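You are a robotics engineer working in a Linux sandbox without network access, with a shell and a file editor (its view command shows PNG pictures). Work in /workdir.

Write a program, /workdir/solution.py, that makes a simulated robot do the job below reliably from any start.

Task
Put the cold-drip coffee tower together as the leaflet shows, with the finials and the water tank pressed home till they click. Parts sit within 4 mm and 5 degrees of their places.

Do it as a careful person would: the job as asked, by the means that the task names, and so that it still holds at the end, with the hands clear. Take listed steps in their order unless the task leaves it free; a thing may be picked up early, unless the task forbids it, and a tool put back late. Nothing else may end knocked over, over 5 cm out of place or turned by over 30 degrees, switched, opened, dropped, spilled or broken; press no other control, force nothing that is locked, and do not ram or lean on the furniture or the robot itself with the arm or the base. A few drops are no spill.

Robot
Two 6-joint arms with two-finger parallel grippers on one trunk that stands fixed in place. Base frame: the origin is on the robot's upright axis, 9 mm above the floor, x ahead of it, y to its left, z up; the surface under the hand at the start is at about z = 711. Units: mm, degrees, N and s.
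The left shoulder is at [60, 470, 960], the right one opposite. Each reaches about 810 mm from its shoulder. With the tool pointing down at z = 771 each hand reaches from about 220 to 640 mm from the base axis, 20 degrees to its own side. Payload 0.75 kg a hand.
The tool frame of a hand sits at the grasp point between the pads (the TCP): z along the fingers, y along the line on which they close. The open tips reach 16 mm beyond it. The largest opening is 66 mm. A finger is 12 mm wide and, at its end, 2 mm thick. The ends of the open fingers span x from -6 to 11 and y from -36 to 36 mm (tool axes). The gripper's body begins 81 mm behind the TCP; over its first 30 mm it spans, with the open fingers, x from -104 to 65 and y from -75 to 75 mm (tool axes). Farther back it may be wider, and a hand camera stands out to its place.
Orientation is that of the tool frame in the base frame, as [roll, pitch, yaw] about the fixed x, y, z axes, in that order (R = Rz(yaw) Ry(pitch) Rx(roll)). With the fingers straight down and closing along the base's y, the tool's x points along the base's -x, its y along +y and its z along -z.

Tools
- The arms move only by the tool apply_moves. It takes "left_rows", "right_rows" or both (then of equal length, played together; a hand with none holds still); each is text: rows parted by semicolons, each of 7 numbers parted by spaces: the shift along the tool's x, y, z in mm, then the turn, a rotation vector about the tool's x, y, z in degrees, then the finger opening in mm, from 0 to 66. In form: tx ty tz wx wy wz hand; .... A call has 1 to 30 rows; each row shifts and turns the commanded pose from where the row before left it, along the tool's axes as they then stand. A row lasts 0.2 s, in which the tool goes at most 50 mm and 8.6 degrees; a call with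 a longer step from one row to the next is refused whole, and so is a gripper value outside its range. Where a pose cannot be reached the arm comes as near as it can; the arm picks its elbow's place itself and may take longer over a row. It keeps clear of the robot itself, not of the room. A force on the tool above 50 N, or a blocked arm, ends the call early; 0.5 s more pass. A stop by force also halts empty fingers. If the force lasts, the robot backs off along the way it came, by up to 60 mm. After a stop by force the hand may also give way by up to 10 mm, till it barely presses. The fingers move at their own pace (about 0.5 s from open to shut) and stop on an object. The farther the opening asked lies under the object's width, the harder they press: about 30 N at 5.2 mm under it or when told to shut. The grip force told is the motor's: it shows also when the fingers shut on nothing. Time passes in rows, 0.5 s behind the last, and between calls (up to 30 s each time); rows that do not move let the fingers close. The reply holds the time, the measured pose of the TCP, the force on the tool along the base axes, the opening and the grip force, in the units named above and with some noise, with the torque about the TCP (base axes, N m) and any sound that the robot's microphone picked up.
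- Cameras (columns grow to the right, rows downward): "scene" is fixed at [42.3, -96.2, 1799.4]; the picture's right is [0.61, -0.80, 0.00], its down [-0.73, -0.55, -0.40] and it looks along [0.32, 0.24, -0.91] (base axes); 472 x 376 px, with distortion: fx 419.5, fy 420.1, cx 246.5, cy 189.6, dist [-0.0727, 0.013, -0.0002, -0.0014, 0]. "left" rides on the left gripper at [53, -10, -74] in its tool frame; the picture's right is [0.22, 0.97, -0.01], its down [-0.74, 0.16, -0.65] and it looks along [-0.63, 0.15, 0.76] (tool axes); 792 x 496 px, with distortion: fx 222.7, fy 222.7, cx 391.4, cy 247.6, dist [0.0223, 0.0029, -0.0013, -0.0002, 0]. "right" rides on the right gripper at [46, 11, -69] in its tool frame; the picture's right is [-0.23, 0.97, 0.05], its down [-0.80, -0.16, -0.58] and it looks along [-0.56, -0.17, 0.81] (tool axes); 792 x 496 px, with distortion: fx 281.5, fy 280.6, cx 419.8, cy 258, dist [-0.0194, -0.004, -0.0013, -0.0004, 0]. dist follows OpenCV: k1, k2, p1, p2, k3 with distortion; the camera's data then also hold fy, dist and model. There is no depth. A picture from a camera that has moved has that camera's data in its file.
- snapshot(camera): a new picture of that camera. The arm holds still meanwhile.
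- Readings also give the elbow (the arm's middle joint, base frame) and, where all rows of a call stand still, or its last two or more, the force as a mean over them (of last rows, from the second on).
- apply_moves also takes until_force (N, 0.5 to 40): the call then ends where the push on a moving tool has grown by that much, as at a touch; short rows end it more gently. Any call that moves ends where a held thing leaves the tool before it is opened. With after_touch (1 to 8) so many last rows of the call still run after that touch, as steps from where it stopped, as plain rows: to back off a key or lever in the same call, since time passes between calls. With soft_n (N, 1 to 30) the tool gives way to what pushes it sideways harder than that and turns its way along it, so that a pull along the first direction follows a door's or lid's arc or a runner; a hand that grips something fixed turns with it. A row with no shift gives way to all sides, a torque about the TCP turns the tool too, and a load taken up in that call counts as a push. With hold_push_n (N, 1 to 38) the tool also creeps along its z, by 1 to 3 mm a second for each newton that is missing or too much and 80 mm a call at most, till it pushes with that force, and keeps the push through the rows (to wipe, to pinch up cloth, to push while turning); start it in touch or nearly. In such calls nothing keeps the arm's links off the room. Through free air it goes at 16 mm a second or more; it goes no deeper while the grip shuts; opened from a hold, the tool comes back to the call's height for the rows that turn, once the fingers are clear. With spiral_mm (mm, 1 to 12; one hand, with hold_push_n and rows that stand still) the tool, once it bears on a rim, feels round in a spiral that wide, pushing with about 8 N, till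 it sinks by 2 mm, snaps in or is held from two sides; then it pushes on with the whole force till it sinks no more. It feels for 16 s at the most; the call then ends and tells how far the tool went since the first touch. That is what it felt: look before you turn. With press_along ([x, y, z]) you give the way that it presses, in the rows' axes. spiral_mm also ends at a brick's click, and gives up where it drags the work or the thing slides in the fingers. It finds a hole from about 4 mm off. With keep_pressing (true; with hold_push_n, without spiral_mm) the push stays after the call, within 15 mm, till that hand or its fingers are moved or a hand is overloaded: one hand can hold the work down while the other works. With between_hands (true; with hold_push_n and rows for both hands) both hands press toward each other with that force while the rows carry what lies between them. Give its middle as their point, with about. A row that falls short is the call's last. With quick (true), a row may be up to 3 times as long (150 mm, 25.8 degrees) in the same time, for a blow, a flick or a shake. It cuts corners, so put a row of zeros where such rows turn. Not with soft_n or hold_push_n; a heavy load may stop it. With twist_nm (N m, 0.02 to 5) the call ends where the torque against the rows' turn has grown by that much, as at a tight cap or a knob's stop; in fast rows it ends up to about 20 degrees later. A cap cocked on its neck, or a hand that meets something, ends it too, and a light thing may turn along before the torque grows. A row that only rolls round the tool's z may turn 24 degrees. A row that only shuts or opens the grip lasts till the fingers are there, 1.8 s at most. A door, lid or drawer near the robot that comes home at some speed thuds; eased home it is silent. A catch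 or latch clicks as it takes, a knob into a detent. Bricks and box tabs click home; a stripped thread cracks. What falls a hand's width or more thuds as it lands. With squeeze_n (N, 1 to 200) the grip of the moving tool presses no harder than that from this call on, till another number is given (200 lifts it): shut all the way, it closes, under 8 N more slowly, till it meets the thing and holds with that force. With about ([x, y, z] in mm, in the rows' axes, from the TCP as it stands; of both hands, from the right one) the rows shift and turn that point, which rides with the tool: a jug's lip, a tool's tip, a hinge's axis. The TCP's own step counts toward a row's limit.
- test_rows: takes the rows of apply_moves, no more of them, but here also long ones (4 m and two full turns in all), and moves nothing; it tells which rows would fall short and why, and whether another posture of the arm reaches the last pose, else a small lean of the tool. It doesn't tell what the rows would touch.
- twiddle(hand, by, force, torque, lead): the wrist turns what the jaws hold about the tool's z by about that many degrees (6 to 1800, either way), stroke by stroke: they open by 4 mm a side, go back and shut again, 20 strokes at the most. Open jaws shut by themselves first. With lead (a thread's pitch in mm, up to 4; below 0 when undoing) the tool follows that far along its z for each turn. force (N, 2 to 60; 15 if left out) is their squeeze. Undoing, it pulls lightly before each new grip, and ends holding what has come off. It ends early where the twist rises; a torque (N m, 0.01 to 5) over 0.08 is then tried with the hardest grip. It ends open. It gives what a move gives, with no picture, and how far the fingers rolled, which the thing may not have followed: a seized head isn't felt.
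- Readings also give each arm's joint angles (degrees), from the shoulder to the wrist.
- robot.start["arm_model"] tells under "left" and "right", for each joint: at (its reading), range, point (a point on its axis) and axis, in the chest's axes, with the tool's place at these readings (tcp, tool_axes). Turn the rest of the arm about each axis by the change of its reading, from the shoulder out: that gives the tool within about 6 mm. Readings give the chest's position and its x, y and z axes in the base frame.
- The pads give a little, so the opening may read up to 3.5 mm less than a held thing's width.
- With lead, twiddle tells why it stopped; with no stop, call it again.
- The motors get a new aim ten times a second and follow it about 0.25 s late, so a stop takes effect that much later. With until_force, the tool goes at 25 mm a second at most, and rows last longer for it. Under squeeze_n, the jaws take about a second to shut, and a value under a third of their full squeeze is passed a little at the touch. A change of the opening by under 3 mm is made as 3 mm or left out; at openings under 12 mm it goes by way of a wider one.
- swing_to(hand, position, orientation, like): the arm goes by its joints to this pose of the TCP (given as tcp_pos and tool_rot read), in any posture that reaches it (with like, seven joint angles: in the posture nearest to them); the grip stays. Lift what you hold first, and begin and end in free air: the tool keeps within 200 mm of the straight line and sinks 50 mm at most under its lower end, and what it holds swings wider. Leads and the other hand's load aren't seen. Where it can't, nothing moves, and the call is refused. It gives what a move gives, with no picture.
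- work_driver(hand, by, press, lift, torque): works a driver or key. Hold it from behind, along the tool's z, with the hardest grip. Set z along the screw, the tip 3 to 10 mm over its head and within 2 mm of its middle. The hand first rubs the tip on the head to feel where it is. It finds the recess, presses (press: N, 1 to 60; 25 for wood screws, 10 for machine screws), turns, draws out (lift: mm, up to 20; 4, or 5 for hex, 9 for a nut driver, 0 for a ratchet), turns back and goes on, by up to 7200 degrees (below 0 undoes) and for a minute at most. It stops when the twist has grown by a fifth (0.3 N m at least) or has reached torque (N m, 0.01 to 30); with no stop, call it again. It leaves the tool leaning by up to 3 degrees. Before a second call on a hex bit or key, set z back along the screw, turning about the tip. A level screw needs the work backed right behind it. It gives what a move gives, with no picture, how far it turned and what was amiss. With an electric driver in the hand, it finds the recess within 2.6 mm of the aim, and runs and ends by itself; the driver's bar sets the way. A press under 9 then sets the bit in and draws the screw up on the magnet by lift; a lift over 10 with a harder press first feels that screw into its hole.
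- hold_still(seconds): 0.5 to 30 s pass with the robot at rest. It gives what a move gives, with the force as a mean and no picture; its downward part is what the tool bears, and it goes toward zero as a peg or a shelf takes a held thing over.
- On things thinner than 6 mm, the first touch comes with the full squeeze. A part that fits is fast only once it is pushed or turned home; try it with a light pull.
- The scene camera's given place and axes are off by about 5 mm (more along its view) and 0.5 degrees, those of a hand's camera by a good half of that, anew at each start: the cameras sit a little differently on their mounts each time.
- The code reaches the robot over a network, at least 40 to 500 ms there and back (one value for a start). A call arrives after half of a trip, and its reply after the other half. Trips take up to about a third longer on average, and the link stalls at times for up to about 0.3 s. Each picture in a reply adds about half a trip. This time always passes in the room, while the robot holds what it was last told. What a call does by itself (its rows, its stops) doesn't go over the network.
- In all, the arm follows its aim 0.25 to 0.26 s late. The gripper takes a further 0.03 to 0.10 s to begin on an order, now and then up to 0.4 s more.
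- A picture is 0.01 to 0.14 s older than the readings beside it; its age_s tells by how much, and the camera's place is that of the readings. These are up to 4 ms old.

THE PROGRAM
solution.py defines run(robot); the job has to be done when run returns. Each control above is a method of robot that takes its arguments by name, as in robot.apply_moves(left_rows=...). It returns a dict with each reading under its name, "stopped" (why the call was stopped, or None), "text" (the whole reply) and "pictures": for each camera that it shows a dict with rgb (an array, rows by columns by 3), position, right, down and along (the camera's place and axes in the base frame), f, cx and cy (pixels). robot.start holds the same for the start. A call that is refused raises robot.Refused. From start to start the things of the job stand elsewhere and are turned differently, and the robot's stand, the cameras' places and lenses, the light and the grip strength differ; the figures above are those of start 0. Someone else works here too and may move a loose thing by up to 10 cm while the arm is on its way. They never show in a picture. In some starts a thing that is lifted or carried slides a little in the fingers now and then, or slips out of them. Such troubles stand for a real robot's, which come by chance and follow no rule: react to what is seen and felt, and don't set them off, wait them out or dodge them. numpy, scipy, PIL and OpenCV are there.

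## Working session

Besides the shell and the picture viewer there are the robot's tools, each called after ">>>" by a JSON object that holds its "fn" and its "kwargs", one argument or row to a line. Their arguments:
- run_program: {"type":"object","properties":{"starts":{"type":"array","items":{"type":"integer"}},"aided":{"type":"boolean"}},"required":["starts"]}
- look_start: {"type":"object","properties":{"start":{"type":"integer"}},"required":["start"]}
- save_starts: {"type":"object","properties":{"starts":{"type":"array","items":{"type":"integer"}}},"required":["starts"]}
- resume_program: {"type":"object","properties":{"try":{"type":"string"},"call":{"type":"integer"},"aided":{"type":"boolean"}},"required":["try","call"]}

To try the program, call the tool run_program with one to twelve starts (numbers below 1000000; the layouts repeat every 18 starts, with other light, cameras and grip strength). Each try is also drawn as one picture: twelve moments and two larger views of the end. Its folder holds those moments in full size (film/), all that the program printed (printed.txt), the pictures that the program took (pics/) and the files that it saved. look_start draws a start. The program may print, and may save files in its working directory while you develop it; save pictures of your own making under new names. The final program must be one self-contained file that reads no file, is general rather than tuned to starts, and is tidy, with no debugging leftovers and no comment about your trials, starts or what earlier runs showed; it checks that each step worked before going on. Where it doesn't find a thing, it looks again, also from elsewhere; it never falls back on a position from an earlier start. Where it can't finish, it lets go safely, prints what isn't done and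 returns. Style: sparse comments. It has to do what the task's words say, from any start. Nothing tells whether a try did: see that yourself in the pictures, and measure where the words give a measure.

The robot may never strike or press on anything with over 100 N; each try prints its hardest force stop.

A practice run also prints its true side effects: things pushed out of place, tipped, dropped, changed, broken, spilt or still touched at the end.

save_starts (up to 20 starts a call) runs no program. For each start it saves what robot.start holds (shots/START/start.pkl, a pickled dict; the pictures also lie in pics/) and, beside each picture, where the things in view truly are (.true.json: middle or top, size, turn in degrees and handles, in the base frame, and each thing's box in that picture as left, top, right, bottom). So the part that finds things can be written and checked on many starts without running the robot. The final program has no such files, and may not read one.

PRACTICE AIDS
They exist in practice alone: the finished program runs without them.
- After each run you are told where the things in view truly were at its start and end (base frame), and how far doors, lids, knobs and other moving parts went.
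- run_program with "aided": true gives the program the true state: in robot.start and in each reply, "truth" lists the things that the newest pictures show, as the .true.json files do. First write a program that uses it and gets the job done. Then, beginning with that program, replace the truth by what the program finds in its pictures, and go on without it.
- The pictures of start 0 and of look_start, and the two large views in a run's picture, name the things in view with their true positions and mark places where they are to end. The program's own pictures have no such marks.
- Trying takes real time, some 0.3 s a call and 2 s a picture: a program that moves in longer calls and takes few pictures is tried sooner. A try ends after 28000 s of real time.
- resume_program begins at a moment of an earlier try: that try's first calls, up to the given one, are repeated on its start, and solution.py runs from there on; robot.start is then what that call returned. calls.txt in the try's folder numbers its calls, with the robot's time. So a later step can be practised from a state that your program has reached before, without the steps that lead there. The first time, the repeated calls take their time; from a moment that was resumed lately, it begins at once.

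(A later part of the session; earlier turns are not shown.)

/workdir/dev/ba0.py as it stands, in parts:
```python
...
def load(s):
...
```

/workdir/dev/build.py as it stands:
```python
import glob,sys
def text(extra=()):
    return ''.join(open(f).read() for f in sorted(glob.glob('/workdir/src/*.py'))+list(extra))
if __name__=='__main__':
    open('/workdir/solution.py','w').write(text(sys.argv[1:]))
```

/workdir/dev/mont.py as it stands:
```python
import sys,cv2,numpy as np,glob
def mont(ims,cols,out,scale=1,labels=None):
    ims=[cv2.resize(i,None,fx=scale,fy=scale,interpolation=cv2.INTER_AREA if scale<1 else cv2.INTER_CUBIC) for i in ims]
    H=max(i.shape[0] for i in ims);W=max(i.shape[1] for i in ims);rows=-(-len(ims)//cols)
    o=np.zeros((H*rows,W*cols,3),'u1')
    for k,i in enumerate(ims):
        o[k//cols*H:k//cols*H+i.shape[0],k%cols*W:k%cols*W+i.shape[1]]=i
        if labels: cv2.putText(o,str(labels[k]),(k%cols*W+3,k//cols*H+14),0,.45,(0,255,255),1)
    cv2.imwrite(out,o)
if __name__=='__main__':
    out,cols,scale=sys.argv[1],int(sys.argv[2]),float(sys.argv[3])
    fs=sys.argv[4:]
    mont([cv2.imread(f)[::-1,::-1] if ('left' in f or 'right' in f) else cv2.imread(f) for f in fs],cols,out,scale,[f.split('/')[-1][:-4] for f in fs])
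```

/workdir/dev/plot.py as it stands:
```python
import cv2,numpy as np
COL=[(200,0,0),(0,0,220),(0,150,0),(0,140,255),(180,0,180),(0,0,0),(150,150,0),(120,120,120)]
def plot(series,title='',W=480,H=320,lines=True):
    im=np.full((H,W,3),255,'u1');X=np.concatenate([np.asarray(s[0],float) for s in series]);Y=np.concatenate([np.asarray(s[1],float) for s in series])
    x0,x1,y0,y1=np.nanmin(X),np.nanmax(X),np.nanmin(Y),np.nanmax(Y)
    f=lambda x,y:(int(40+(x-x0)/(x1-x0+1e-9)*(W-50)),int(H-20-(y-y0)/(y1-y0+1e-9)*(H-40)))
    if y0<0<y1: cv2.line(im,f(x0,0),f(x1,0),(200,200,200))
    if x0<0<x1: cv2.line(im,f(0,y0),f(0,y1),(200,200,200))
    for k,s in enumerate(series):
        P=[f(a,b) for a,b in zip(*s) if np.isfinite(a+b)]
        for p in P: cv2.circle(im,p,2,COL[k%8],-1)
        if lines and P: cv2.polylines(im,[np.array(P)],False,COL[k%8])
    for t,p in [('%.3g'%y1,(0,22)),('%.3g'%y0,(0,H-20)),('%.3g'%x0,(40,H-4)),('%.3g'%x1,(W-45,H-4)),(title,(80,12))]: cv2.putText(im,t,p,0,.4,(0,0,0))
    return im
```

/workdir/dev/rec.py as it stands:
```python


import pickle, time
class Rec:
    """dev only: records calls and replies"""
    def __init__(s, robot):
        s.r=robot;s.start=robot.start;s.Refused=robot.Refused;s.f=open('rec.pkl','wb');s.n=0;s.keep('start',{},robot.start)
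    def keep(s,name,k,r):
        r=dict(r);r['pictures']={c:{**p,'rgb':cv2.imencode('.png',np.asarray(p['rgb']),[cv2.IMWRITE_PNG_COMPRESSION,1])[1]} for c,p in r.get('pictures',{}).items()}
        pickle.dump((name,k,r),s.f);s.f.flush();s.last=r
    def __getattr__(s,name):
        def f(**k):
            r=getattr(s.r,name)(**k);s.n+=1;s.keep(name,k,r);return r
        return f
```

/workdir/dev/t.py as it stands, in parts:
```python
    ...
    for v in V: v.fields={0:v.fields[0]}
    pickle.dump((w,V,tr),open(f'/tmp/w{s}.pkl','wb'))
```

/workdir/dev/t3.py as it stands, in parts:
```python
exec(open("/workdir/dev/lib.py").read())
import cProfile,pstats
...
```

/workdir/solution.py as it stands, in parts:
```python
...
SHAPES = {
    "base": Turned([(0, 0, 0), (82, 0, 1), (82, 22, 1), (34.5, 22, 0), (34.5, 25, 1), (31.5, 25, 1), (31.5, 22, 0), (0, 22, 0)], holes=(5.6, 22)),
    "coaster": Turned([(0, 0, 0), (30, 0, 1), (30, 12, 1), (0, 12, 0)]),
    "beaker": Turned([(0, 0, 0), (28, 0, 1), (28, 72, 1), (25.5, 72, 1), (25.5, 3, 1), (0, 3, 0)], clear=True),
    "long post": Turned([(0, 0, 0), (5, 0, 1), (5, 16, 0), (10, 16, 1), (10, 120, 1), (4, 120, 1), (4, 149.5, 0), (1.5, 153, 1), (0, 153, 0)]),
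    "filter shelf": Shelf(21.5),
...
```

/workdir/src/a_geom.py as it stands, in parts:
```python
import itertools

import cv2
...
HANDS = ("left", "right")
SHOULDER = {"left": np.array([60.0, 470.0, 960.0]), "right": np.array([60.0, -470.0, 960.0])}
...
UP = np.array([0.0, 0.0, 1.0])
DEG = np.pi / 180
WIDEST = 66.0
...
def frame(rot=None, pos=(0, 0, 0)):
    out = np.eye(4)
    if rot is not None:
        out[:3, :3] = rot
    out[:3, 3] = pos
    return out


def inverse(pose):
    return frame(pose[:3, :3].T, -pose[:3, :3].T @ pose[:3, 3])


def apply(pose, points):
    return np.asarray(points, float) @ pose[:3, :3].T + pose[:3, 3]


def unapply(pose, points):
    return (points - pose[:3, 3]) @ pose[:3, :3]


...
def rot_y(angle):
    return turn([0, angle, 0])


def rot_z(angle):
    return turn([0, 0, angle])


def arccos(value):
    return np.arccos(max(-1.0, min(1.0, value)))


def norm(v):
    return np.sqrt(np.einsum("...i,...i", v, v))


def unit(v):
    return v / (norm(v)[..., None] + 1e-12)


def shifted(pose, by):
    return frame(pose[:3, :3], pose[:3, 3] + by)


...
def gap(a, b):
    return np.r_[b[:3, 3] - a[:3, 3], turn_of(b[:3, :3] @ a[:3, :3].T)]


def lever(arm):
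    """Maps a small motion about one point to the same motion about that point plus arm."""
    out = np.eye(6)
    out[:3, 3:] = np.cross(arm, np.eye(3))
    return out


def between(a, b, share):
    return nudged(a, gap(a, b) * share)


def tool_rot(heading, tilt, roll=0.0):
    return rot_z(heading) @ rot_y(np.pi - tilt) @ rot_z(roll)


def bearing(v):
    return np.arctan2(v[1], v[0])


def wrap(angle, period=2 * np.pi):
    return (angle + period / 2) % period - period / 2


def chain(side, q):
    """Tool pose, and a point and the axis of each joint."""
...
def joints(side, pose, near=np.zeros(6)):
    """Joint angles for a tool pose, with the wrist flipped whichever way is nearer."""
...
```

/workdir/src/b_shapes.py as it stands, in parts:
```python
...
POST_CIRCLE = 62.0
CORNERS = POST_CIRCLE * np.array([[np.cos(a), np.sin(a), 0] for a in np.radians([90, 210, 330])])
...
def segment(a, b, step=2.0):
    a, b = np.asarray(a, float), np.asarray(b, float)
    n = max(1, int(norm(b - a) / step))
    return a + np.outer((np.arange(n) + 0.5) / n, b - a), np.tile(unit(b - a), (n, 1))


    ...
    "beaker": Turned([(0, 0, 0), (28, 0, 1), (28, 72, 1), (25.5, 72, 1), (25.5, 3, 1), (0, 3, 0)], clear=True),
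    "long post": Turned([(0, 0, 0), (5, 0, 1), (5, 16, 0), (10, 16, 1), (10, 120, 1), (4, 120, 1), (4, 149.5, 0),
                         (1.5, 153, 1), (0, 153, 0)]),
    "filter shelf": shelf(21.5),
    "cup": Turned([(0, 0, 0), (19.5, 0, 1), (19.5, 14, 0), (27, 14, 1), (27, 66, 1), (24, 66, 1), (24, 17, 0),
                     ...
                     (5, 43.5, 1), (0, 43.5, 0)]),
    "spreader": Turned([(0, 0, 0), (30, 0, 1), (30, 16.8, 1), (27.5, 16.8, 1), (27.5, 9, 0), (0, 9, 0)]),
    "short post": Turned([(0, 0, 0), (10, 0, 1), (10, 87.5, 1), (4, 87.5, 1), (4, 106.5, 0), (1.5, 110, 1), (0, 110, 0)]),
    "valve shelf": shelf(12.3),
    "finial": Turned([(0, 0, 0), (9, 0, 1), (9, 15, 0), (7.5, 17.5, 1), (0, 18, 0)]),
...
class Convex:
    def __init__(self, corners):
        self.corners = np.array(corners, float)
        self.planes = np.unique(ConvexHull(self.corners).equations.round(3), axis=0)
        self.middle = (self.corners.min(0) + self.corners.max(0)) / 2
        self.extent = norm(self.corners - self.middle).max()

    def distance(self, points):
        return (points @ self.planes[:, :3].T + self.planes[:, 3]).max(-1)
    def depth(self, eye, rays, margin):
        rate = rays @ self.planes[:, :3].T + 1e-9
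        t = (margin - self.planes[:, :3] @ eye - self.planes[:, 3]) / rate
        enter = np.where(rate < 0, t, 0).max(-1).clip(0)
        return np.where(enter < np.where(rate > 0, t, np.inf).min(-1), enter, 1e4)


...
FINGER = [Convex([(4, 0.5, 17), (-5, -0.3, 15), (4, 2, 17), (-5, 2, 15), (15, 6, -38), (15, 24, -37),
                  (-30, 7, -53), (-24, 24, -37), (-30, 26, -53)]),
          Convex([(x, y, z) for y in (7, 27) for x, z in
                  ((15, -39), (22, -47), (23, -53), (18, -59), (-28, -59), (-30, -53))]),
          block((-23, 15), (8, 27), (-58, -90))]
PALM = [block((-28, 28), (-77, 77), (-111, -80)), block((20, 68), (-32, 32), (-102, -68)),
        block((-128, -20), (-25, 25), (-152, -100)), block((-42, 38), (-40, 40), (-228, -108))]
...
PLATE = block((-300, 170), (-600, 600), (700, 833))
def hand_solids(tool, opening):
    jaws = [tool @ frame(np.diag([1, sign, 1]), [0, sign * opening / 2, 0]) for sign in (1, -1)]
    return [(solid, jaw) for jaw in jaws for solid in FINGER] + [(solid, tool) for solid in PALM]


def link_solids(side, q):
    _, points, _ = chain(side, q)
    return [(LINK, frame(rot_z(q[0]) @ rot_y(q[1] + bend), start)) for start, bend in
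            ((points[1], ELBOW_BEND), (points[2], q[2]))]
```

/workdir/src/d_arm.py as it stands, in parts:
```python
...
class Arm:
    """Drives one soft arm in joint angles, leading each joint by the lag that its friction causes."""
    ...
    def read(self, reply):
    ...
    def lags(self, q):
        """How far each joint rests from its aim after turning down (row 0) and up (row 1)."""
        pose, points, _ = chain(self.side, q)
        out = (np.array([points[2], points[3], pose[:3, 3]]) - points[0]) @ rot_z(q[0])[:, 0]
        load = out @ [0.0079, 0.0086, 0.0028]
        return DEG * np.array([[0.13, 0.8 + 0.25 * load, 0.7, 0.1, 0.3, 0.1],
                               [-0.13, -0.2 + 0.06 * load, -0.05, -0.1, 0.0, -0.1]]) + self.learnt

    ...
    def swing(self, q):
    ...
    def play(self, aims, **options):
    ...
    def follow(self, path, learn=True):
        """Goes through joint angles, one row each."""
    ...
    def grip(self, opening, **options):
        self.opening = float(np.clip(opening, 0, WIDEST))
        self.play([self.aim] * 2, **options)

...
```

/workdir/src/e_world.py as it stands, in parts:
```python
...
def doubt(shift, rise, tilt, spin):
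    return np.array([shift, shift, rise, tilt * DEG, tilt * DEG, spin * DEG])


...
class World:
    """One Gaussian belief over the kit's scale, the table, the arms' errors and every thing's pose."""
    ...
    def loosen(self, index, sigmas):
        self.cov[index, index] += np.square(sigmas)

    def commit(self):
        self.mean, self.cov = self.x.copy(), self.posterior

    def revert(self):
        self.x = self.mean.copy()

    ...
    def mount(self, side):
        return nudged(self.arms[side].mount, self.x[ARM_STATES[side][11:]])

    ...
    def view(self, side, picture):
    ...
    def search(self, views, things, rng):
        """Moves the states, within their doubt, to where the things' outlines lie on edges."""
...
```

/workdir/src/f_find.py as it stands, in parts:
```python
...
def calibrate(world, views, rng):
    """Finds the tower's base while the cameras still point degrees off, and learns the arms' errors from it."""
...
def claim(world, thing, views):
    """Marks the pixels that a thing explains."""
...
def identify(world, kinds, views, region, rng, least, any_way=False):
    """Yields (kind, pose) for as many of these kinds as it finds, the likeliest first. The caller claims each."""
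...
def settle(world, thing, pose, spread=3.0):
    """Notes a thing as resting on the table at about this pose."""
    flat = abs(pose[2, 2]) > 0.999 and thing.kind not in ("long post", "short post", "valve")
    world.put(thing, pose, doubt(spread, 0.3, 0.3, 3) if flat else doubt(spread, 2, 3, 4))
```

```bash
cd /workdir; python3 - <<'E'
s=open('src/b_shapes.py').read()
s=s.replace('''        self.extent = norm(self.corners - self.middle).max()
''','''        self.extent = norm(self.corners - self.middle).max()
        self.cloud = np.vstack([self.corners] + [segment(a, b, 20)[0] for a, b in itertools.combinations(self.corners, 2)])
''')
open('src/b_shapes.py','w').write(s)
s=open('src/a_geom.py').read()
s=s.replace("import itertools\n","import heapq\nimport itertools\nfrom collections import namedtuple\n")
open('src/a_geom.py','w').write(s)
E
cat > src/g_plan.py <<'E'


# ---------------------------------------------------------------- planning

HOME = np.radians([0, -35, 115, 0, 85, 0])
LIMITS = np.radians([[-120, -100, 24, -170, -100, -170], [120, 66, 172, 170, 121, 170]])
# Where the fingertips take each turned part: (height, radius, favourite lean of the hand from the part's axis).
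GRIPS = {"coaster": (8, 30, 10), "beaker": (56, 28, 20), "long post": (105, 10, 30), "cup": (52, 27, 20),
         "sieve": (36.5, 6.5, 10), "spreader": (10, 30, 10), "short post": (73, 10, 30), "finial": (9, 9, 20),
         "valve": (38, 16.8, 20), "tank": (62, 28, 45), "lid": (21, 8, 20)}
PAD = 12.0

Grasp = namedtuple("Grasp", "pose width cost")
Station = namedtuple("Station", "pose q rise cost")
Plan = namedtuple("Plan", "side grasp pick place cost")


class Trouble(Exception):
    pass


def grasps(thing, scale):
    """Tool poses in the part's frame; each stands for all its turns about the part's axis."""
    if thing.kind in GRIPS:
        height, radius, favourite = GRIPS[thing.kind]
        at, width, leans = UP * height, 2 * radius, range(0, 121, 10)
    else:
        outer = POST_CIRCLE / 2 + thing.shape.rounding
        at, width = np.array([0, -(outer + thing.shape.bore) / 2, 6.5]), outer - thing.shape.bore
        favourite, leans = 0, range(-30, 31, 10)
    for lean, roll in itertools.product(leans, (0, np.pi)):
        rot = tool_rot(np.pi * (lean < 0), abs(lean) * DEG, roll)
        cost = ((abs(lean) - favourite) / 25) ** 2 + bool(roll and lean) * (0.5 + abs(lean) / 40)
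        yield Grasp(frame(rot, at * scale - PAD * rot[:, 2]), width * scale, cost)


def spins(thing):
    return [frame(rot_z(a * DEG)) for a in range(0, 360, 15 if thing.kind in GRIPS else 120)]


def span(width):
    return min(WIDEST, width + 12)


def strain(q):
    """How awkward a posture is for fine work."""
    room = np.minimum(q - LIMITS[0], LIMITS[1] - q) / DEG
    if room.min() < 0 or abs(q[4]) < 10 * DEG:
        return np.inf
    return (np.exp(-room / 9).sum() * 3 + 6 * np.exp(-(abs(q[4]) / DEG - 10) / 7)
            + 0.25 * q[3] ** 2 + 0.06 * q[5] ** 2)


class Room:
    """What one arm and its load have to keep clear of."""

    def __init__(self, world, side, without=(), other=()):
        self.world, self.side = world, side
        clouds = [apply(world.pose(thing), thing.shape.cloud * world.scale)
                  for thing in world.things if thing not in without and thing.hand != side]
        far = HANDS[side == "left"]
        for q in other:
            clouds += [apply(pose, solid.cloud) for solid, pose in
                       hand_solids(world.tool(far, q), world.arms[far].width) + link_solids(far, q)]
        self.clouds = clouds
        self.middles = np.array([cloud.mean(0) for cloud in clouds])
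        self.extents = np.array([norm(cloud - cloud.mean(0)).max() for cloud in clouds])

    def distance(self, solid, pose, scale=1.0):
        middle, extent = apply(pose, solid.middle * scale), solid.extent * scale + 45
        own = apply(pose, solid.cloud * scale)
        least = min(own[:, 2].min() - self.world.table, 45)
        if middle[0] - extent < PLATE.corners[:, 0].max():
            least = min(least, PLATE.distance(own).min())
        for i in np.flatnonzero(norm(self.middles - middle) < self.extents + extent):
            points = self.clouds[i][norm(self.clouds[i] - middle) < extent]
            if len(points):
                least = min(least, solid.distance(unapply(pose, points) / scale).min() * scale)
        return least

    def clearances(self, q, opening):
        """Free space round the fingers, and round the rest of the arm."""
        solids = hand_solids(self.world.tool(self.side, q), opening) + link_solids(self.side, q)[1:]
        found = [(solid is FINGER[0], self.distance(solid, pose)) for solid, pose in solids]
        return min(d for tip, d in found if tip), min(d for tip, d in found if not tip)

    def clearance(self, q, opening, load=None):
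        least = min(self.clearances(q, opening))
        if load:
            shape, local = load
            least = min(least, self.distance(shape, self.world.tool(self.side, q) @ local, self.world.scale))
        return least

    def station(self, thing, grasp, pose, bound=np.inf, sunk=0.0):
        """The best way for the hand to stand at a part in this pose, and how far it has to rise to be free."""
        world, side, opening, best = self.world, self.side, span(grasp.width), None
        tools = [pose @ spin @ grasp.pose for spin in spins(thing)]
        options = [(tool, world.joints(side, tool, HOME / 4)) for tool in tools if abs(tool[2, 1]) < 0.55 and tool[2, 2] < 0.4]
        for cost, i in sorted((strain(q) + 8 * tool[2, 1] ** 2, i) for i, (tool, q) in enumerate(options)):
            if cost >= bound:
                break
            tool, q = options[i]
            fingers, rest = self.clearances(q, opening)
            if fingers < 0.5 or rest < 4:
                continue
            cost += 3 * np.exp(-fingers / 3) + 6 * np.exp(-(rest - 4) / 6)
            for rise in sunk + np.arange(35, 160, 20):
                above = world.joints(side, shifted(tool, rise * UP), q)
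                if cost + strain(above) / 2 >= bound or min(self.clearances(above, opening)) < 4:
                    break
                if self.clearance(above, opening, (thing.shape, inverse(grasp.pose))) > 24:
                    bound = cost + strain(above) / 2
                    best = Station(tool, q, rise, bound)
                    break
        return best

    def route(self, start, goal, opening, load, barred=()):
        """Postures to swing through, as short a way as keeps clear."""
        world, side = self.world, self.side
        nodes = [start, goal]
        for q in (start, goal):
            tool = world.tool(side, q)
            for rise, back in ((60, 0), (130, 40), (220, 100), (40, 110), (130, 200)):
                nodes.append(world.joints(side, shifted(tool, rise * UP - back * rot_z(q[0])[:, 0]), q))
            nodes += [np.r_[q[0], HOME[1:]], np.r_[q[0], HOME[1:3], q[3:]], np.r_[q[0], np.radians([-35, 95, 0, 70, 0])]]
        nodes = nodes[:2] + [q for q in nodes[2:] if (q > LIMITS[0]).all() and (q < LIMITS[1]).all()]
        free = [min(35, self.clearance(q, opening, load) - 4) for q in nodes[:2]] + [35] * len(nodes)

        def clear(a, b):
            shares = np.linspace(0, 1, int(np.abs(nodes[b] - nodes[a]) @ [20, 20, 15, 8, 8, 4]) + 3)
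            path = [nodes[a] + (nodes[b] - nodes[a]) * share for share in shares]
            track = np.array([chain(side, q)[0][:3, 3] for q in path])
            needed = np.minimum(35, np.minimum(free[a] + 0.1 * norm(track - track[0]), free[b] + 0.1 * norm(track - track[-1])))
            return (track[:, 2].min() > track[[0, -1], 2].min() - 40
                    and all(self.clearance(q, opening, load) >= least for q, least in zip(path, needed)))

        queue, reached = [(0.0, 0.0, [0])], set()
        while queue:
            _, length, way = heapq.heappop(queue)
            if way[-1] in reached or (len(way) > 1 and not clear(*way[-2:])):
                continue
            if way[-1] == 1:
                return [nodes[i] for i in way[1:]]
            reached.add(way[-1])
            for i, q in enumerate(nodes):
                if len(way) > 1 or not any(np.allclose(q, bad, atol=0.02) for bad in barred):
                    further = length + 0.5 + np.abs(q - nodes[way[-1]]).max()
                    heapq.heappush(queue, (further + np.abs(goal - q).max(), further, way + [i]))
        raise Trouble("the %s arm has no free way" % side)


def fits_hand(thing, grasp, scale):
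    points = unapply(grasp.pose, thing.shape.cloud * scale)
    return min(solid.distance(points).min() for solid in PALM) > 8


def plan_move(world, thing, goal, sunk=0.0, sides=HANDS, start=None):
    """The best hand and grasp for taking a part from where it is to a goal pose, or None."""
    best, bound = None, 30.0
    start = world.pose(thing) if start is None else start
    for side in sides:
        room = Room(world, side, [thing])
        for grasp in sorted(grasps(thing, world.scale), key=lambda g: g.cost):
            if grasp.cost < bound and fits_hand(thing, grasp, world.scale):
                pick = room.station(thing, grasp, start, bound - grasp.cost)
                place = pick and room.station(thing, grasp, goal, bound - grasp.cost - pick.cost, sunk)
                if place:
                    bound = grasp.cost + pick.cost + place.cost
                    best = Plan(side, grasp, pick, place, bound)
    return best


def viewpoint(world, side, target, other):
    """A posture from which this hand's camera has a near and free view of a point, or None."""
    room, far, options = Room(world, side, other=other), HANDS[side == "left"], []
    poses = {thing: world.pose(thing) for thing in world.things if not thing.hand}
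    solids = hand_solids(world.tool(far, other[-1]), world.arms[far].width)
    for distance, height, swerve in itertools.product((190, 240, 300, 380), (20, 32, 45, 60), range(-60, 61, 20)):
        heading = bearing(target - SHOULDER[side]) + swerve * DEG
        ray = rot_z(heading) @ rot_y(height * DEG)[:, 0]
        eye, rot = target - distance * ray, tool_rot(heading, (72 - height) * DEG)
        q = world.joints(side, frame(rot, eye - rot @ world.mount(side)[:3, 3]), HOME)
        if (q > LIMITS[0] + 0.05).all() and (q < LIMITS[1] - 0.05).all() and abs(q[4]) > 8 * DEG:
            points = target - 25 * ray + np.outer([-14, -7, 0, 7, 14], rot_z(heading)[:, 1])
            hidden = world.hidden(points, eye, poses)
            for solid, pose in solids:
                hidden |= solid.depth(unapply(pose, eye), unit(points - eye) @ pose[:3, :3], 5) < distance
            options.append((distance / 100 + abs(height - 30) / 25 + abs(swerve) / 80 + 5 * hidden.mean(), len(options), q))
    return next((q for _, _, q in sorted(options) if room.clearance(q, WIDEST) > 40), None)
E
cat > dev/t2.py <<'E'
exec(open("/workdir/dev/lib.py").read())
Z={'coaster':(22,3),'beaker':(34,0),'long post':(6,16),'filter shelf':(126,33),'cup':(122,14),'sieve':(139,49),'spreader':(188,0),'short post':(136,23),'valve shelf':(223.5,22.5),'finial':(233.5,12.5),'valve':(207.5,26),'tank':(241.5,14),'lid':(327.5,5)}
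for s in map(int,sys.argv[1:]):
    w,V,tr=pickle.load(open(f'/tmp/w{s}.pkl','rb'));B=w.pose(w.things[0]);out=[];t0=time.time()
    for t in w.things: t.shape=w.shape(t.kind)
    for k in ORDER:
        L=[t for t in w.all(k) if not t.built]
        if not L: continue
        t=min(L,key=lambda t:w.pose(t)[1,3]);n=3-len(L)
        C=sorted(CORNERS,key=lambda c:-norm(apply(B,c)-SHOULDER['left']))[n] if ORDER.count(k)>1 else np.zeros(3)
        G=B@frame(None,(C+Z[k][0]*UP)*w.scale);p=plan_move(w,t,G,Z[k][1])
        out.append(k[:2]+k[-1]+(':%s%d%s/%.0f'%(p.side[0].upper(),round(arccos(-p.grasp.pose[2,2])/DEG),'^'*int(p.grasp.pose[2,0]>.01),p.cost) if p else ':---'))
        w.put(t,G,doubt(1,1,1,1));t.built=True
    print(s,round(time.time()-t0),*out,flush=True)
E
cd dev; export OMP_NUM_THREADS=1 OPENBLAS_NUM_THREADS=1; python3 t2.py 0 1 2 3 4 5 & python3 t2.py 6 7 8 9 10 11; wait
```

```text
6 3 cor:R30^/8 ber:L20/1 lot:L20/1 lot:L20/1 lot:L20/1 fif:R30/11 cup:L20/1 sie:L10/4 spr:R30/4 sht:L30/1 sht:L20/1 sht:L20/1 vaf:--- fil:R30/4 fil:R50/12 fil:R30/3 vae:L20/1 tak:L60/2 lid:R50/3
0 3 cor:--- ber:L10/1 lot:L20/1 lot:L20/1 lot:L20/1 fif:L20/5 cup:L20/1 sie:L10/3 spr:L40/8 sht:L20/1 sht:L20/1 sht:L20/1 vaf:L10^/4 fil:R50/9 fil:--- fil:R50/19 vae:L20/1 tak:L50^/4 lid:---
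1 3 cor:R20^/6 ber:L20/1 lot:L30/1 lot:L20/1 lot:L20/1 fif:R10/4 cup:L10/1 sie:L10/6 spr:R20/3 sht:L30/2 sht:L30/1 sht:L20/1 vaf:R20^/5 fil:R30/5 fil:R20/3 fil:R30/6 vae:L20/2 tak:L90/5 lid:R30/3
7 3 cor:R30/7 ber:L20/2 lot:L30/2 lot:L30/1 lot:L20/1 fif:R30^/7 cup:L20/1 sie:--- spr:R30/4 sht:L40/2 sht:L40/2 sht:L20/1 vaf:--- fil:R20/3 fil:R50/13 fil:R30/5 vae:L30/3 tak:L40/0 lid:L40/3
8 3 cor:R0/5 ber:L10/1 lot:L30/1 lot:L20/1 lot:L20/1 fif:R0/2 cup:L20/1 sie:R0/3 spr:R10/2 sht:L30/2 sht:L20/1 sht:L20/1 vaf:R0/3 fil:R10/3 fil:R10/3 fil:R20/4 vae:L30/2 tak:L50/1 lid:L30/2
2 4 cor:R10^/4 ber:R20/1 lot:R40/2 lot:L30/2 lot:L20/1 fif:R0/2 cup:R10/1 sie:--- spr:R20^/3 sht:R30/2 sht:L40/2 sht:L30/1 vaf:R10/4 fil:R10/3 fil:R10/3 fil:R10/3 vae:L40/3 tak:L50/1 lid:R20/1
3 2 cor:R10^/5 ber:L20/1 lot:L30/1 lot:L20/1 lot:L20/1 fif:R20^/5 cup:L20/1 sie:L10/4 spr:R30^/4 sht:L30/1 sht:L20/1 sht:L20/1 vaf:R0/3 fil:R20^/3 fil:R30/4 fil:L30/5 tak:L60/2 lid:R30/1
9 3 cor:R20/6 ber:L20/1 lot:L30/1 lot:L20/1 lot:L20/1 fif:R10/4 cup:L10/1 sie:--- spr:R20/3 sht:L20/1 sht:L30/1 sht:L20/1 vaf:R10^/4 fil:R30/5 fil:R20/4 fil:--- vae:L20/1 tak:L50/1 lid:R30/1
4 3 cor:R30/9 ber:L20^/2 lot:L20/1 lot:L20/1 lot:L20/1 fif:L10/4 cup:L0/1 sie:L0/3 spr:R40/4 sht:L20/1 sht:L20/1 sht:L20/1 vaf:L30^/10 fil:R40^/6 fil:--- fil:R40/5 vae:L20/1 tak:L80/6 lid:R50/5
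10 3 cor:R30^/7 ber:L10/1 lot:L20/1 lot:L20/1 lot:L20/1 fif:R0/3 cup:L20/1 sie:--- spr:R10/2 sht:L20/1 sht:L20/1 sht:L20/1 vaf:R20^/5 fil:R20/4 fil:R20^/3 fil:--- vae:L20/1 tak:L60/2 lid:R30/2
11 2 cor:R20/6 ber:L10/1 lot:L20/1 lot:L20/1 lot:L20/1 fif:R10/4 cup:L20/1 sie:L0/3 spr:R20/3 sht:L20/1 sht:L20/1 sht:L20/1 vaf:R20^/5 fil:R20/3 fil:R30/7 fil:R30/8 vae:L20/2 tak:L80/4 lid:R40/3
5 3 cor:--- ber:L20/1 lot:L20/1 lot:L20/1 lot:L20/1 fif:--- cup:L10/1 sie:L0/3 spr:R50/8 sht:L20/1 sht:L20/1 sht:L20/1 vaf:L0/3 fil:--- fil:R40/4 fil:--- vae:L20/2 tak:L50/2 lid:---
```

```bash
cd /workdir; cat > src/h_job.py <<'E'


# ---------------------------------------------------------------- the job

# Where each part goes: (what carries it, height of its foot on that, how deep it slides in or on).
SEATS = {"coaster": ("base", 22, 3), "beaker": ("coaster", 12, 0), "long post": ("base", 6, 16),
         "filter shelf": ("base", 126, 33), "cup": ("filter shelf", -4, 14), "sieve": ("cup", 17, 49),
         "spreader": ("cup", 66, 0), "short post": ("long post", 130, 23), "valve shelf": ("base", 223.5, 22.5),
         "finial": ("short post", 97.5, 12.5), "valve": ("valve shelf", -16, 26), "tank": ("valve", 34, 14),
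         "lid": ("tank", 86, 5)}
# Hand poses that together see the whole mat, for the right arm: (bearing, distance, tilt, roll, swerve).
SURVEY = [(0, 280, -15, 0, 0), (-20, 220, -15, -50, 0), (-20, 340, -15, -80, 0), (-20, 460, -15, -80, 0),
          (0, 460, -15, -80, 0), (15, 470, 0, 0, 0), (50, 460, 15, -40, 0), (40, 220, 15, -40, 0), (50, 280, 15, -40, 0),
          (60, 400, -15, 40, 0), (62, 400, 35, 20, -25), (44, 410, 35, 60, 25)]

Seat = namedtuple("Seat", "host offset depth")


def log(*a):
    pass


class Builder:
    def __init__(self, robot):
        self.robot = robot
        self.arms = {side: Arm(robot, side) for side in HANDS}
        self.world = World(self.arms)
        self.rng = np.random.default_rng(0)

    # seeing

    def look(self, side):
        return self.world.view(side, self.robot.snapshot(camera=side)["pictures"][side])

    def survey(self):
        world, views = self.world, []
        for arm in self.arms.values():
            arm.swing(HOME)
        for side, arm in self.arms.items():
            sign = DEG if side == "right" else -DEG
            for angle, distance, tilt, roll, swerve in SURVEY:
                at = SHOULDER[side] + rot_z(sign * angle)[:, 0] * distance - 5 * UP
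                arm.swing(joints(side, frame(tool_rot(sign * (angle + swerve), tilt * DEG, sign * roll), at)))
                arm.rest()
                views.append(self.look(side))
            arm.swing(HOME)
        self.take_stock(views)

    def take_stock(self, views):
        world = self.world
        if len(calibrate(world, views, self.rng)) < 2:
            raise Trouble("the base is not in sight")
        base = world.things[0]
        base.built = True
        claim(world, base, views)
        y = world.pose(base)[1, 3]
        self.region = (170, 800), (y - 610, y + 610)
        missing = ORDER + list(FIXTURES)
        for least, any_way in ((0.3, False), (0.2, True)):
            wanted = [kind for kind in missing if any_way or kind in SHAPES and kind != "tank"]
            for kind, pose in identify(world, wanted, views, self.region, self.rng, least, any_way):
                thing = world.add(kind)
                settle(world, thing, pose)
                claim(world, thing, views)
                missing.remove(kind)
            world.fit(views, self.parts())
        world.commit()
        log("missing", missing, "scale", world.scale, "table", world.table)

    def parts(self):
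        return [thing for thing in self.world.things if thing.kind in SHAPES]

    def tower(self):
        return [thing for thing in self.world.things if thing.built]

    def observe(self, views, wanted, others=()):
        """Refines the belief from new pictures, if they show the wanted things about where they should be."""
        world = self.world
        world.search(views, wanted, self.rng)
        quality = world.fit(views, list(wanted) + [thing for thing in others if thing not in wanted])
        good = all(quality[thing][0] > (0.16 if thing.shape.clear else 0.25) and quality[thing][1] > 12 for thing in wanted)
        log("  obs", *["%s %.2f/%d" % (t.kind, *quality[t]) for t in wanted])
        if good:
            world.commit()
        else:
            world.revert()
        return good

    def confirm(self, thing, side):
        """Checks that a loose part still lies where it was, and measures it afresh."""
        world = self.world
        settle(world, thing, world.pose(thing), 2.0)
        return self.observe([self.look(side)], [thing])

    def seek(self, thing, side):
        """Looks for a part that is not where it was, first nearby and then farther off."""
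        world, views = self.world, [self.look(side)]
        x, y = world.pose(thing)[:2, 3]
        world.things.remove(thing)
        for reach, spots in ((150, [(0, 0)]), (220, [(-90, 0), (60, 110), (60, -110)]),
                             (700, [(0, dy) for dy in range(-600, 601, 200)])):
            for dx, dy in spots:
                for hand in HANDS:
                    if self.watch(hand, np.array([x + dx, y + dy, world.table]), steep=60):
                        views.append(self.look(hand))
            for other in world.things:
                claim(world, other, views)
            region = np.clip([(x - reach, x + reach), (y - reach, y + reach)], *np.array(self.region).T[:, :, None])
            for _, pose in identify(world, [thing.kind], views, region, self.rng, 0.25, True):
                world.things.append(thing)
                settle(world, thing, pose)
                self.observe(views, [thing])
                log("  found", thing.kind, pose[:3, 3], pose[2, 2])
                return
        raise Trouble("the %s is nowhere in sight" % thing.kind)

    # moving

    def load(self, side):
        return next(((thing.shape, self.world.local(thing)) for thing in self.world.things if thing.hand == side), None)

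    def travel(self, side, goal):
        arm, world, barred = self.arms[side], self.world, []
        room = Room(world, side, other=[self.arms[HANDS[side == "left"]].q])
        while np.abs(goal - arm.q).max() > 3 * DEG:
            way = room.route(arm.q, goal, arm.width, self.load(side), barred)
            try:
                for q in way:
                    arm.swing(q)
                break
            except self.robot.Refused as refusal:
                log("  refused", refusal)
                barred.append(q)
        world.loosen(ARM_STATES[side][:9], [0.06 * DEG] * 6 + [0.5] * 3)

    def watch(self, side, target, planned=(), steep=30):
        q = viewpoint(self.world, side, target, [self.arms[HANDS[side == "left"]].q, *planned], steep)
        if q is not None:
            try:
                self.travel(side, q)
                return True
            except Trouble:
                pass
        return False

    def glide(self, side, goal, step):
        """Takes the tool straight to a pose, easing out."""
        arm, world = self.arms[side], self.world
        start = world.tool(side)
        count = int(norm(gap(start, goal) * [1, 1, 1, 150, 150, 150]) / step * 1.4) + 1
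        path = [arm.q]
        for share in np.sin(np.arange(1, count + 1) / count * np.pi / 2) ** 1.3:
            path.append(world.joints(side, between(start, goal, share), path[-1]))
        arm.follow(path[1:])
        log("    glide", (gap(goal, world.tool(side)) / [1, 1, 1, DEG, DEG, DEG]).round(1), arm.force, arm.stopped or "")

    def steer(self, thing, goal, step):
        self.glide(thing.hand, goal @ inverse(self.world.local(thing)), step)

    def align(self, thing, goal):
        for _ in range(3):
            if norm(gap(self.world.pose(thing), goal)[:2]) < 0.5:
                break
            self.steer(thing, goal, 2)

    # handling

    def facing(self, thing, pose, like):
        """The one of a part's equivalent poses that is turned most like another."""
        rot = pose[:3, :3].T @ like[:3, :3]
        angle = np.arctan2(rot[1, 0] - rot[0, 1], rot[0, 0] + rot[1, 1])
        return pose @ frame(rot_z(angle if thing.kind in GRIPS else angle - wrap(angle, 2 * np.pi / 3)))

    def aside(self, side, grasp, tool):
        """Round parts that nearly fill the open hand are slid in and out sideways."""
        back = unit(np.cross(tool[:3, 1], UP))
        return shifted(tool, back * np.sign(back @ (SHOULDER[side] - tool[:3, 3])) * 16 * (grasp.width > WIDEST - 7))

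    def pick(self, thing, plan):
        world, side, arm, grasp = self.world, plan.side, self.arms[plan.side], plan.grasp

        def tool():
            return self.facing(thing, world.pose(thing), plan.pick.pose @ inverse(grasp.pose)) @ grasp.pose

        self.travel(side, world.joints(side, shifted(plan.pick.pose, plan.pick.rise * UP), plan.pick.q))
        if not self.confirm(thing, side):
            self.seek(thing, side)
            raise Trouble("the %s has moved" % thing.kind)
        arm.opening = span(grasp.width)
        near = self.aside(side, grasp, tool())
        top = apply(world.pose(thing), thing.shape.cloud * world.scale)[:, 2].max()
        self.glide(side, shifted(near, min(top + 28 - near[2, 3], plan.pick.rise) * UP), 10)
        if not self.confirm(thing, side):
            self.glide(side, shifted(near, plan.pick.rise * UP), 12)
            self.seek(thing, side)
            raise Trouble("the %s has moved" % thing.kind)
        self.glide(side, self.aside(side, grasp, tool()), 7)
        self.glide(side, tool(), 4)
        local = inverse(world.tool(side)) @ self.facing(thing, world.pose(thing), tool() @ inverse(grasp.pose))
        arm.grip(0)
        log("  grip %.1f of %.1f" % (arm.width, grasp.width), gap(inverse(grasp.pose), local).round(2))
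        pinch = apply(grasp.pose, PAD * UP)
        local[1, 3] -= apply(local, pinch)[1]
        world.put(thing, local, np.full(6, 1e-3), hand=side)
        self.shake(thing, 1.5, 4)
        self.glide(side, shifted(world.tool(side), plan.pick.rise * UP), 9)
        if not self.holds(thing, grasp) or not self.observe([self.look(side)], [thing]):
            raise Trouble("the %s is not in the hand" % thing.kind)
        log("  in hand", (gap(inverse(grasp.pose), world.local(thing)) / [1, 1, 1, DEG, DEG, DEG]).round(1))

    def holds(self, thing, grasp):
        return abs(self.arms[thing.hand].width - grasp.width + 1.5) < 5

    def shake(self, thing, shift, tilt):
        """Allows for a held part having slid and turned between the fingertips."""
        motion = lever(self.world.local(thing)[:3, 3] - PAD * UP) * [shift, shift / 3, shift, tilt * DEG / 2, tilt * DEG, tilt * DEG / 2]
        self.world.cov[np.ix_(thing.index, thing.index)] += motion @ motion.T

    def seat_pose(self, seat):
        base = self.world.pose(self.world.things[0])
        return frame(rot_z(bearing(base[:3, 0])), apply(self.world.pose(seat.host), seat.offset * self.world.scale))

    def place(self, thing, plan, seat):
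        world, side, arm, grasp = self.world, plan.side, self.arms[plan.side], plan.grasp
        far, depth = HANDS[side == "left"], seat.depth * world.scale

        def goal(height=0.0):
            return shifted(self.facing(thing, self.seat_pose(seat), plan.place.pose @ inverse(grasp.pose)), height * UP)

        def sight():
            if not self.holds(thing, grasp):
                raise Trouble("the %s slipped out" % thing.kind)
            if not self.observe([self.look(eye) for eye in eyes], [thing], self.tower()):
                raise Trouble("the %s is not seen in the hand" % thing.kind)
            log("  in hand", (gap(inverse(grasp.pose), world.local(thing)) / [1, 1, 1, DEG, DEG, DEG]).round(1))

        self.travel(side, world.joints(side, shifted(plan.place.pose, plan.place.rise * UP), plan.place.q))
        eyes = [side] + [far] * self.watch(far, goal(depth)[:3, 3], [plan.place.q])
        arm.rest()
        self.shake(thing, 1.5, 3)
        sight()
        self.steer(thing, goal(depth + 7), 8)
        self.shake(thing, 0.2, 0.4)
        sight()
        self.align(thing, goal(depth + 4))
        for height in ([depth - 7] if depth > 9 else []) + [-2]:
            self.steer(thing, goal(height), 3)
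            log("  at", (gap(goal(), world.pose(thing)) / [1, 1, 1, DEG, DEG, DEG]).round(1))
            if world.pose(thing)[2, 3] - goal(max(height, 0))[2, 3] > 2.8:
                down = world.tool(side)[2, :3] * -1
                arm.heard = ""
                arm.play([arm.aim] * 5, hold_push_n=8, spiral_mm=4, press_along=down.tolist())
                arm.aim = arm.q - arm.lags(arm.q).mean(0)
                log("  spiral", (gap(goal(), world.pose(thing)) / [1, 1, 1, DEG, DEG, DEG]).round(1), arm.heard)
        pose = world.pose(thing)
        arm.grip(span(grasp.width))
        world.put(thing, goal(), doubt(1.5, 2.5, 1.5, 1), on=seat.host)
        away = self.aside(side, grasp, world.tool(side))
        if grasp.width > WIDEST - 7:
            self.glide(side, away, 6)
        self.glide(side, shifted(away, plan.place.rise * UP), 9)
        arm.grip(WIDEST)
        self.observe([self.look(eye) for eye in eyes], [thing], self.tower())
        log("  end", (gap(goal(), world.pose(thing)) / [1, 1, 1, DEG, DEG, DEG]).round(1))
        thing.built = True

    def free_seats(self, kind):
        world = self.world
        host, height, depth = SEATS[kind]
        offsets = CORNERS if kind == "long post" else [np.zeros(3)]
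        seats = [Seat(thing, offset + height * UP, depth) for thing in world.all(host) for offset in offsets]
        taken = [world.pose(thing) for thing in world.all(kind) if thing.built]
        return [seat for seat in seats if all(norm(gap(pose, self.seat_pose(seat))[:2]) > 20 for pose in taken)]

    def add_part(self, kind):
        world = self.world
        loose = [thing for thing in world.all(kind) if not thing.built]
        thing = min(loose, key=lambda thing: norm(gap(world.pose(thing), world.pose(world.things[0]))[:2]))
        shoulder = SHOULDER[HANDS[bool(world.pose(thing)[1, 3] < 0)]]
        seat = max(self.free_seats(kind), key=lambda seat: norm(self.seat_pose(seat)[:3, 3] - shoulder))
        plan = plan_move(world, thing, self.seat_pose(seat), seat.depth)
        if not plan:
            raise Trouble("no plan")
        log(kind, plan.side, "lean %d" % round(arccos(-plan.grasp.pose[2, 2]) / DEG), "up" * int(plan.grasp.pose[2, 0] > 0.01), "cost %.1f" % plan.cost)
        self.travel(HANDS[plan.side == "left"], HOME)
        self.pick(thing, plan)
        self.place(thing, plan, seat)
E
python3 - <<'E'
s=open('/workdir/src/g_plan.py').read()
s=s.replace("def viewpoint(world, side, target, other):","def viewpoint(world, side, target, other, steep):").replace("abs(height - 30) / 25","abs(height - steep) / 25")
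open('/workdir/src/g_plan.py','w').write(s)
E
cat > dev/e2.py <<'E'

import traceback
np.set_printoptions(precision=2,suppress=True,linewidth=200)
_L=None
def log(*a):
    print('%d/%d'%(_R.n,_R.last.get('time_s',0)),*a,file=_L,flush=True)
def save(b,name):
    r=b.robot;b.robot=None
    for a in b.arms.values(): a.robot=None
    w=b.world;st=dict(x=w.x,mean=w.mean,cov=w.cov,things=[{k:v for k,v in vars(t).items() if k!='shape'} for t in w.things],arms={h:dict(vars(a)) for h,a in b.arms.items()},region=b.region,n=r.n)
    pickle.dump(st,open(name,'wb'));b.robot=r
    for a in b.arms.values(): a.robot=r
_obs=Builder.observe
def _observe(self,views,wanted,others=()):
    ok=_obs(self,views,wanted,others);w=self.world
    for v in views: w.aim(v)
    pickle.dump(dict(n=_R.n,ok=ok,views=[(v.side,v.n,v.pose,v.postures,v.slack) for v in views],x=w.x.copy(),things=[(t.kind,t.index,t.anchor,t.hand,t.built) for t in w.things],wanted=[w.things.index(t) for t in wanted]),_O);_O.flush();return ok
Builder.observe=_observe
_look=Builder.look
def _lk(self,side):
    v=_look(self,side);v.n=_R.n;return v
Builder.look=_lk
def run(robot):
    global _L,_R,_O
    cv2.setNumThreads(1)
    _R=robot=Rec(robot);_L=open('log.txt','w');_O=open('obs.pkl','wb');b=Builder(robot);b.survey();save(b,'s0.pkl')
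    for i,kind in enumerate(ORDER):
        for k in range(3):
            try:
                b.add_part(kind);break
            except Trouble as t:
                log('TROUBLE',t)
                if 'moved' not in str(t): print(i,t);return
            except Exception:
                log(traceback.format_exc());print(i,'crash');return
        save(b,'s%d.pkl'%(i+1))
    print('cpu',time.process_time())
E
python3 dev/build.py dev/rec.py dev/e2.py
```

```text
(no output)
```

>>> {"fn": "run_program", "kwargs": {
  "starts": [1,8,3,11],
  "aided": true
}}

```text
start 1: the program ran to its end; ended at 418 s after 283 calls; force stops 0; side effects: none; picture: runs/009_start1/film.png
truly, at the start (base frame, mm): tower base middle [411.0, 17.0, 732.0], turned -88.0 degrees; cork coaster middle [404.0, -382.0, 725.0], turned -139.0 degrees; coffee beaker middle [334.0, 333.0, 755.0], turned -111.0 degrees; long tower post middle [570.0, 254.0, 804.0], turned -101.0 degrees; short tower post middle [456.0, 185.0, 784.0], turned -82.0 degrees; long tower post middle [561.0, 203.0, 804.0], turned -101.0 degrees; short tower post middle [472.0, 220.0, 784.0], turned -101.0 degrees; long tower post middle [551.0, 152.0, 804.0], turned -101.0 degrees; short tower post middle [482.0, 271.0, 784.0], turned -101.0 degrees; filter shelf middle [403.0, -240.0, 724.0], turned -115.0 degrees; valve shelf middle [249.0, -175.0, 724.0], turned -87.0 degrees; grounds cup middle [264.0, 90.0, 752.0], turned 18.0 degrees; steel sieve middle [345.0, 177.0, 741.0], turned 21.0 degrees; drip spreader middle [523.0, -246.0, 728.0], turned 78.0 degrees; drip valve middle [320.0, 410.0, 743.0], turned -168.0 degrees; tank lid middle [282.0, -368.0, 733.0], turned 81.0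 degrees
truly, at the end (base frame, mm): tower base middle [411.0, 17.0, 732.0], turned -88.0 degrees; cork coaster middle [412.0, 18.0, 747.0], turned 115.0 degrees; coffee beaker middle [414.0, 15.0, 789.0], turned 144.0 degrees; long tower post middle [377.0, 68.0, 802.0], turned -109.0 degrees; short tower post middle [456.0, 185.0, 784.0], turned -82.0 degrees; long tower post middle [320.0, -86.0, 739.0], turned 113.0 degrees; short tower post middle [472.0, 220.0, 784.0], turned -101.0 degrees; long tower post middle [472.0, 17.0, 802.0], turned -126.0 degrees; short tower post middle [482.0, 271.0, 784.0], turned -101.0 degrees; filter shelf middle [402.0, 1.0, 844.0], turned 151.0 degrees; valve shelf middle [248.0, -176.0, 724.0], turned -87.0 degrees; grounds cup middle [407.0, 11.0, 867.0], turned 63.0 degrees; steel sieve middle [345.0, 177.0, 741.0], turned 21.0 degrees; drip spreader middle [523.0, -246.0, 728.0], turned 78.0 degrees; drip valve middle [320.0, 410.0, 743.0], turned -168.0 degrees; tank lid middle [282.0, -368.0, 733.0], turned 81.0 degrees
7 no plan

start 8: the program ran to its end; ended at 689 s after 488 calls; force stops 0; side effects: none; picture: runs/009_start8/film.png
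truly, at the start (base frame, mm): tower base middle [337.0, -19.0, 726.0], turned -101.0 degrees; cork coaster middle [468.0, -399.0, 720.0], turned -109.0 degrees; coffee beaker middle [281.0, 181.0, 750.0], turned -166.0 degrees; long tower post middle [459.0, 248.0, 798.0], turned -84.0 degrees; short tower post middle [381.0, 135.0, 779.0], turned -84.0 degrees; long tower post middle [464.0, 197.0, 798.0], turned -84.0 degrees; short tower post middle [367.0, 173.0, 779.0], turned -87.0 degrees; long tower post middle [470.0, 145.0, 798.0], turned -84.0 degrees; short tower post middle [361.0, 225.0, 779.0], turned -85.0 degrees; filter shelf middle [456.0, -239.0, 719.0], turned -65.0 degrees; valve shelf middle [315.0, -287.0, 719.0], turned 114.0 degrees; grounds cup middle [389.0, 411.0, 747.0], turned -74.0 degrees; steel sieve middle [563.0, -354.0, 735.0], turned -24.0 degrees; drip spreader middle [383.0, -477.0, 722.0], turned 51.0 degrees; drip valve middle [674.0, 271.0, 738.0], turned 79.0 degrees; tank lid middle [531.0, 55.0, 728.0], turned -146.0 degrees
truly, at the end (base frame, mm): tower base middle [337.0, -20.0, 726.0], turned -101.0 degrees; cork coaster middle [338.0, -20.0, 742.0], turned -75.0 degrees; coffee beaker middle [339.0, -22.0, 784.0], turned 138.0 degrees; long tower post middle [318.0, 39.0, 796.0], turned -92.0 degrees; short tower post middle [398.0, -32.0, 906.0], turned 25.0 degrees; long tower post middle [296.0, -66.0, 796.0], turned 179.0 degrees; short tower post middle [296.0, -66.0, 906.0], turned 170.0 degrees; long tower post middle [398.0, -32.0, 796.0], turned -137.0 degrees; short tower post middle [318.0, 39.0, 906.0], turned -23.0 degrees; filter shelf middle [353.0, -23.0, 846.0], turned -101.0 degrees;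 valve shelf middle [332.0, -4.0, 944.0], turned 18.0 degrees; grounds cup middle [337.0, -20.0, 866.0], turned -25.0 degrees; drip spreader middle [338.0, -21.0, 901.0], turned 7.0 degrees; drip valve middle [674.0, 271.0, 738.0], turned 79.0 degrees; tank lid middle [531.0, 55.0, 728.0], turned -146.0 degrees; brass finial middle [535.0, -101.0, 723.0], turned 29.0 degrees
14 the finial is not in the hand

start 3: the program ran to its end; ended at 321 s after 237 calls; force stops 0; side effects: cd shelf is still touched; picture: runs/009_start3/film.png
truly, at the start (base frame, mm): tower base middle [347.0, 1.0, 723.0], turned -151.0 degrees; cork coaster middle [360.0, -335.0, 716.0], turned 19.0 degrees; coffee beaker middle [273.0, 275.0, 747.0], turned -26.0 degrees; long tower post middle [502.0, 263.0, 797.0], turned -95.0 degrees; short tower post middle [403.0, 165.0, 777.0], turned -95.0 degrees; long tower post middle [497.0, 210.0, 797.0], turned -95.0 degrees; short tower post middle [398.0, 228.0, 777.0], turned -105.0 degrees; long tower post middle [493.0, 157.0, 797.0], turned -95.0 degrees; short tower post middle [422.0, 258.0, 777.0], turned -98.0 degrees; filter shelf middle [228.0, -188.0, 715.0], turned -87.0 degrees; valve shelf middle [403.0, -213.0, 715.0], turned -109.0 degrees; grounds cup middle [556.0, 129.0, 744.0], turned 151.0 degrees; steel sieve middle [284.0, 377.0, 732.0], turned -37.0 degrees; drip spreader middle [209.0, -396.0, 719.0], turned 21.0 degrees; drip valve middle [508.0, 425.0, 727.0], turned 172.0 degrees; tank lid middle [455.0, -316.0, 725.0], turned 56.0 degrees
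truly, at the end (base frame, mm): tower base middle [347.0, 1.0, 723.0], turned -151.0 degrees; cork coaster middle [348.0, 1.0, 739.0], turned -57.0 degrees; coffee beaker middle [349.0, -2.0, 782.0], turned 63.0 degrees; long tower post middle [284.0, 2.0, 794.0], turned -155.0 degrees; short tower post middle [403.0, 165.0, 777.0], turned -95.0 degrees; long tower post middle [379.0, 56.0, 794.0], turned -170.0 degrees; short tower post middle [398.0, 228.0, 777.0], turned -105.0 degrees; long tower post middle [378.0, -54.0, 794.0], turned -155.0 degrees; short tower post middle [422.0, 258.0, 777.0], turned -98.0 degrees; filter shelf middle [233.0, -187.0, 869.0], turned -94.0 degrees; valve shelf middle [403.0, -213.0, 715.0], turned -109.0 degrees; grounds cup middle [556.0, 129.0, 744.0], turned 151.0 degrees; steel sieve middle [284.0, 377.0, 732.0], turned -37.0 degrees; drip spreader middle [209.0, -396.0, 719.0], turned 21.0 degrees; drip valve middle [508.0, 425.0, 727.0], turned 172.0 degrees; tank lid middle [455.0, -316.0, 725.0], turned 56.0 degrees
5 the filter shelf is not in the hand

start 11: the program ran to its end; ended at 800 s after 492 calls; force stops 0; side effects: cd low0 on the floor; picture: runs/009_start11/film.png
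truly, at the start (base frame, mm): tower base middle [350.0, 73.0, 735.0], turned 169.0 degrees; cork coaster middle [306.0, -261.0, 729.0], turned 98.0 degrees; coffee beaker middle [476.0, 599.0, 758.0], turned 92.0 degrees; long tower post middle [492.0, 355.0, 804.0], turned -88.0 degrees; short tower post middle [409.0, 269.0, 786.0], turned -93.0 degrees; long tower post middle [493.0, 305.0, 804.0], turned -88.0 degrees; short tower post middle [390.0, 314.0, 786.0], turned -102.0 degrees; long tower post middle [495.0, 256.0, 804.0], turned -88.0 degrees; short tower post middle [385.0, 366.0, 786.0], turned -97.0 degrees; filter shelf middle [418.0, -168.0, 728.0], turned -71.0 degrees; valve shelf middle [264.0, -99.0, 728.0], turned -98.0 degrees; grounds cup middle [257.0, 466.0, 755.0], turned 42.0 degrees; steel sieve middle [306.0, 227.0, 744.0], turned 29.0 degrees; drip spreader middle [377.0, -370.0, 732.0], turned -37.0 degrees; drip valve middle [659.0, 354.0, 746.0], turned 6.0 degrees; tank lid middle [597.0, -202.0, 737.0], turned 60.0 degrees
truly, at the end (base frame, mm): tower base middle [340.0, 68.0, 735.0], turned 168.0 degrees; cork coaster middle [340.0, 69.0, 750.0], turned 26.0 degrees; coffee beaker middle [502.0, -52.0, 750.0], turned 132.0 degrees; short tower post middle [338.0, 5.0, 797.0], turned 165.0 degrees; long tower post middle [408.0, 205.0, 733.0], turned -120.0 degrees; short tower post middle [408.0, 90.0, 797.0], turned 171.0 degrees; long tower post middle [544.0, -72.0, 733.0], turned 168.0 degrees; filter shelf middle [189.0, 14.0, 728.0], turned 94.0 degrees; valve shelf middle [345.0, 60.0, 855.0], turned 169.0 degrees; drip spreader middle [346.0, 71.0, 822.0], turned -93.0 degrees; drip valve middle [659.0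, 354.0, 746.0], turned 6.0 degrees; tank lid middle [597.0, -202.0, 737.0], turned 60.0 degrees; brass finial middle [570.0, -10.0, 732.0], turned -64.0 degrees; brass finial middle [565.0, -301.0, 732.0], turned 4.0 degrees; brass finial middle [627.0, -123.0, 732.0], turned 89.0 degrees; water tank middle [584.0, 435.0, 751.0], turned -65.0 degrees
13 no plan
```

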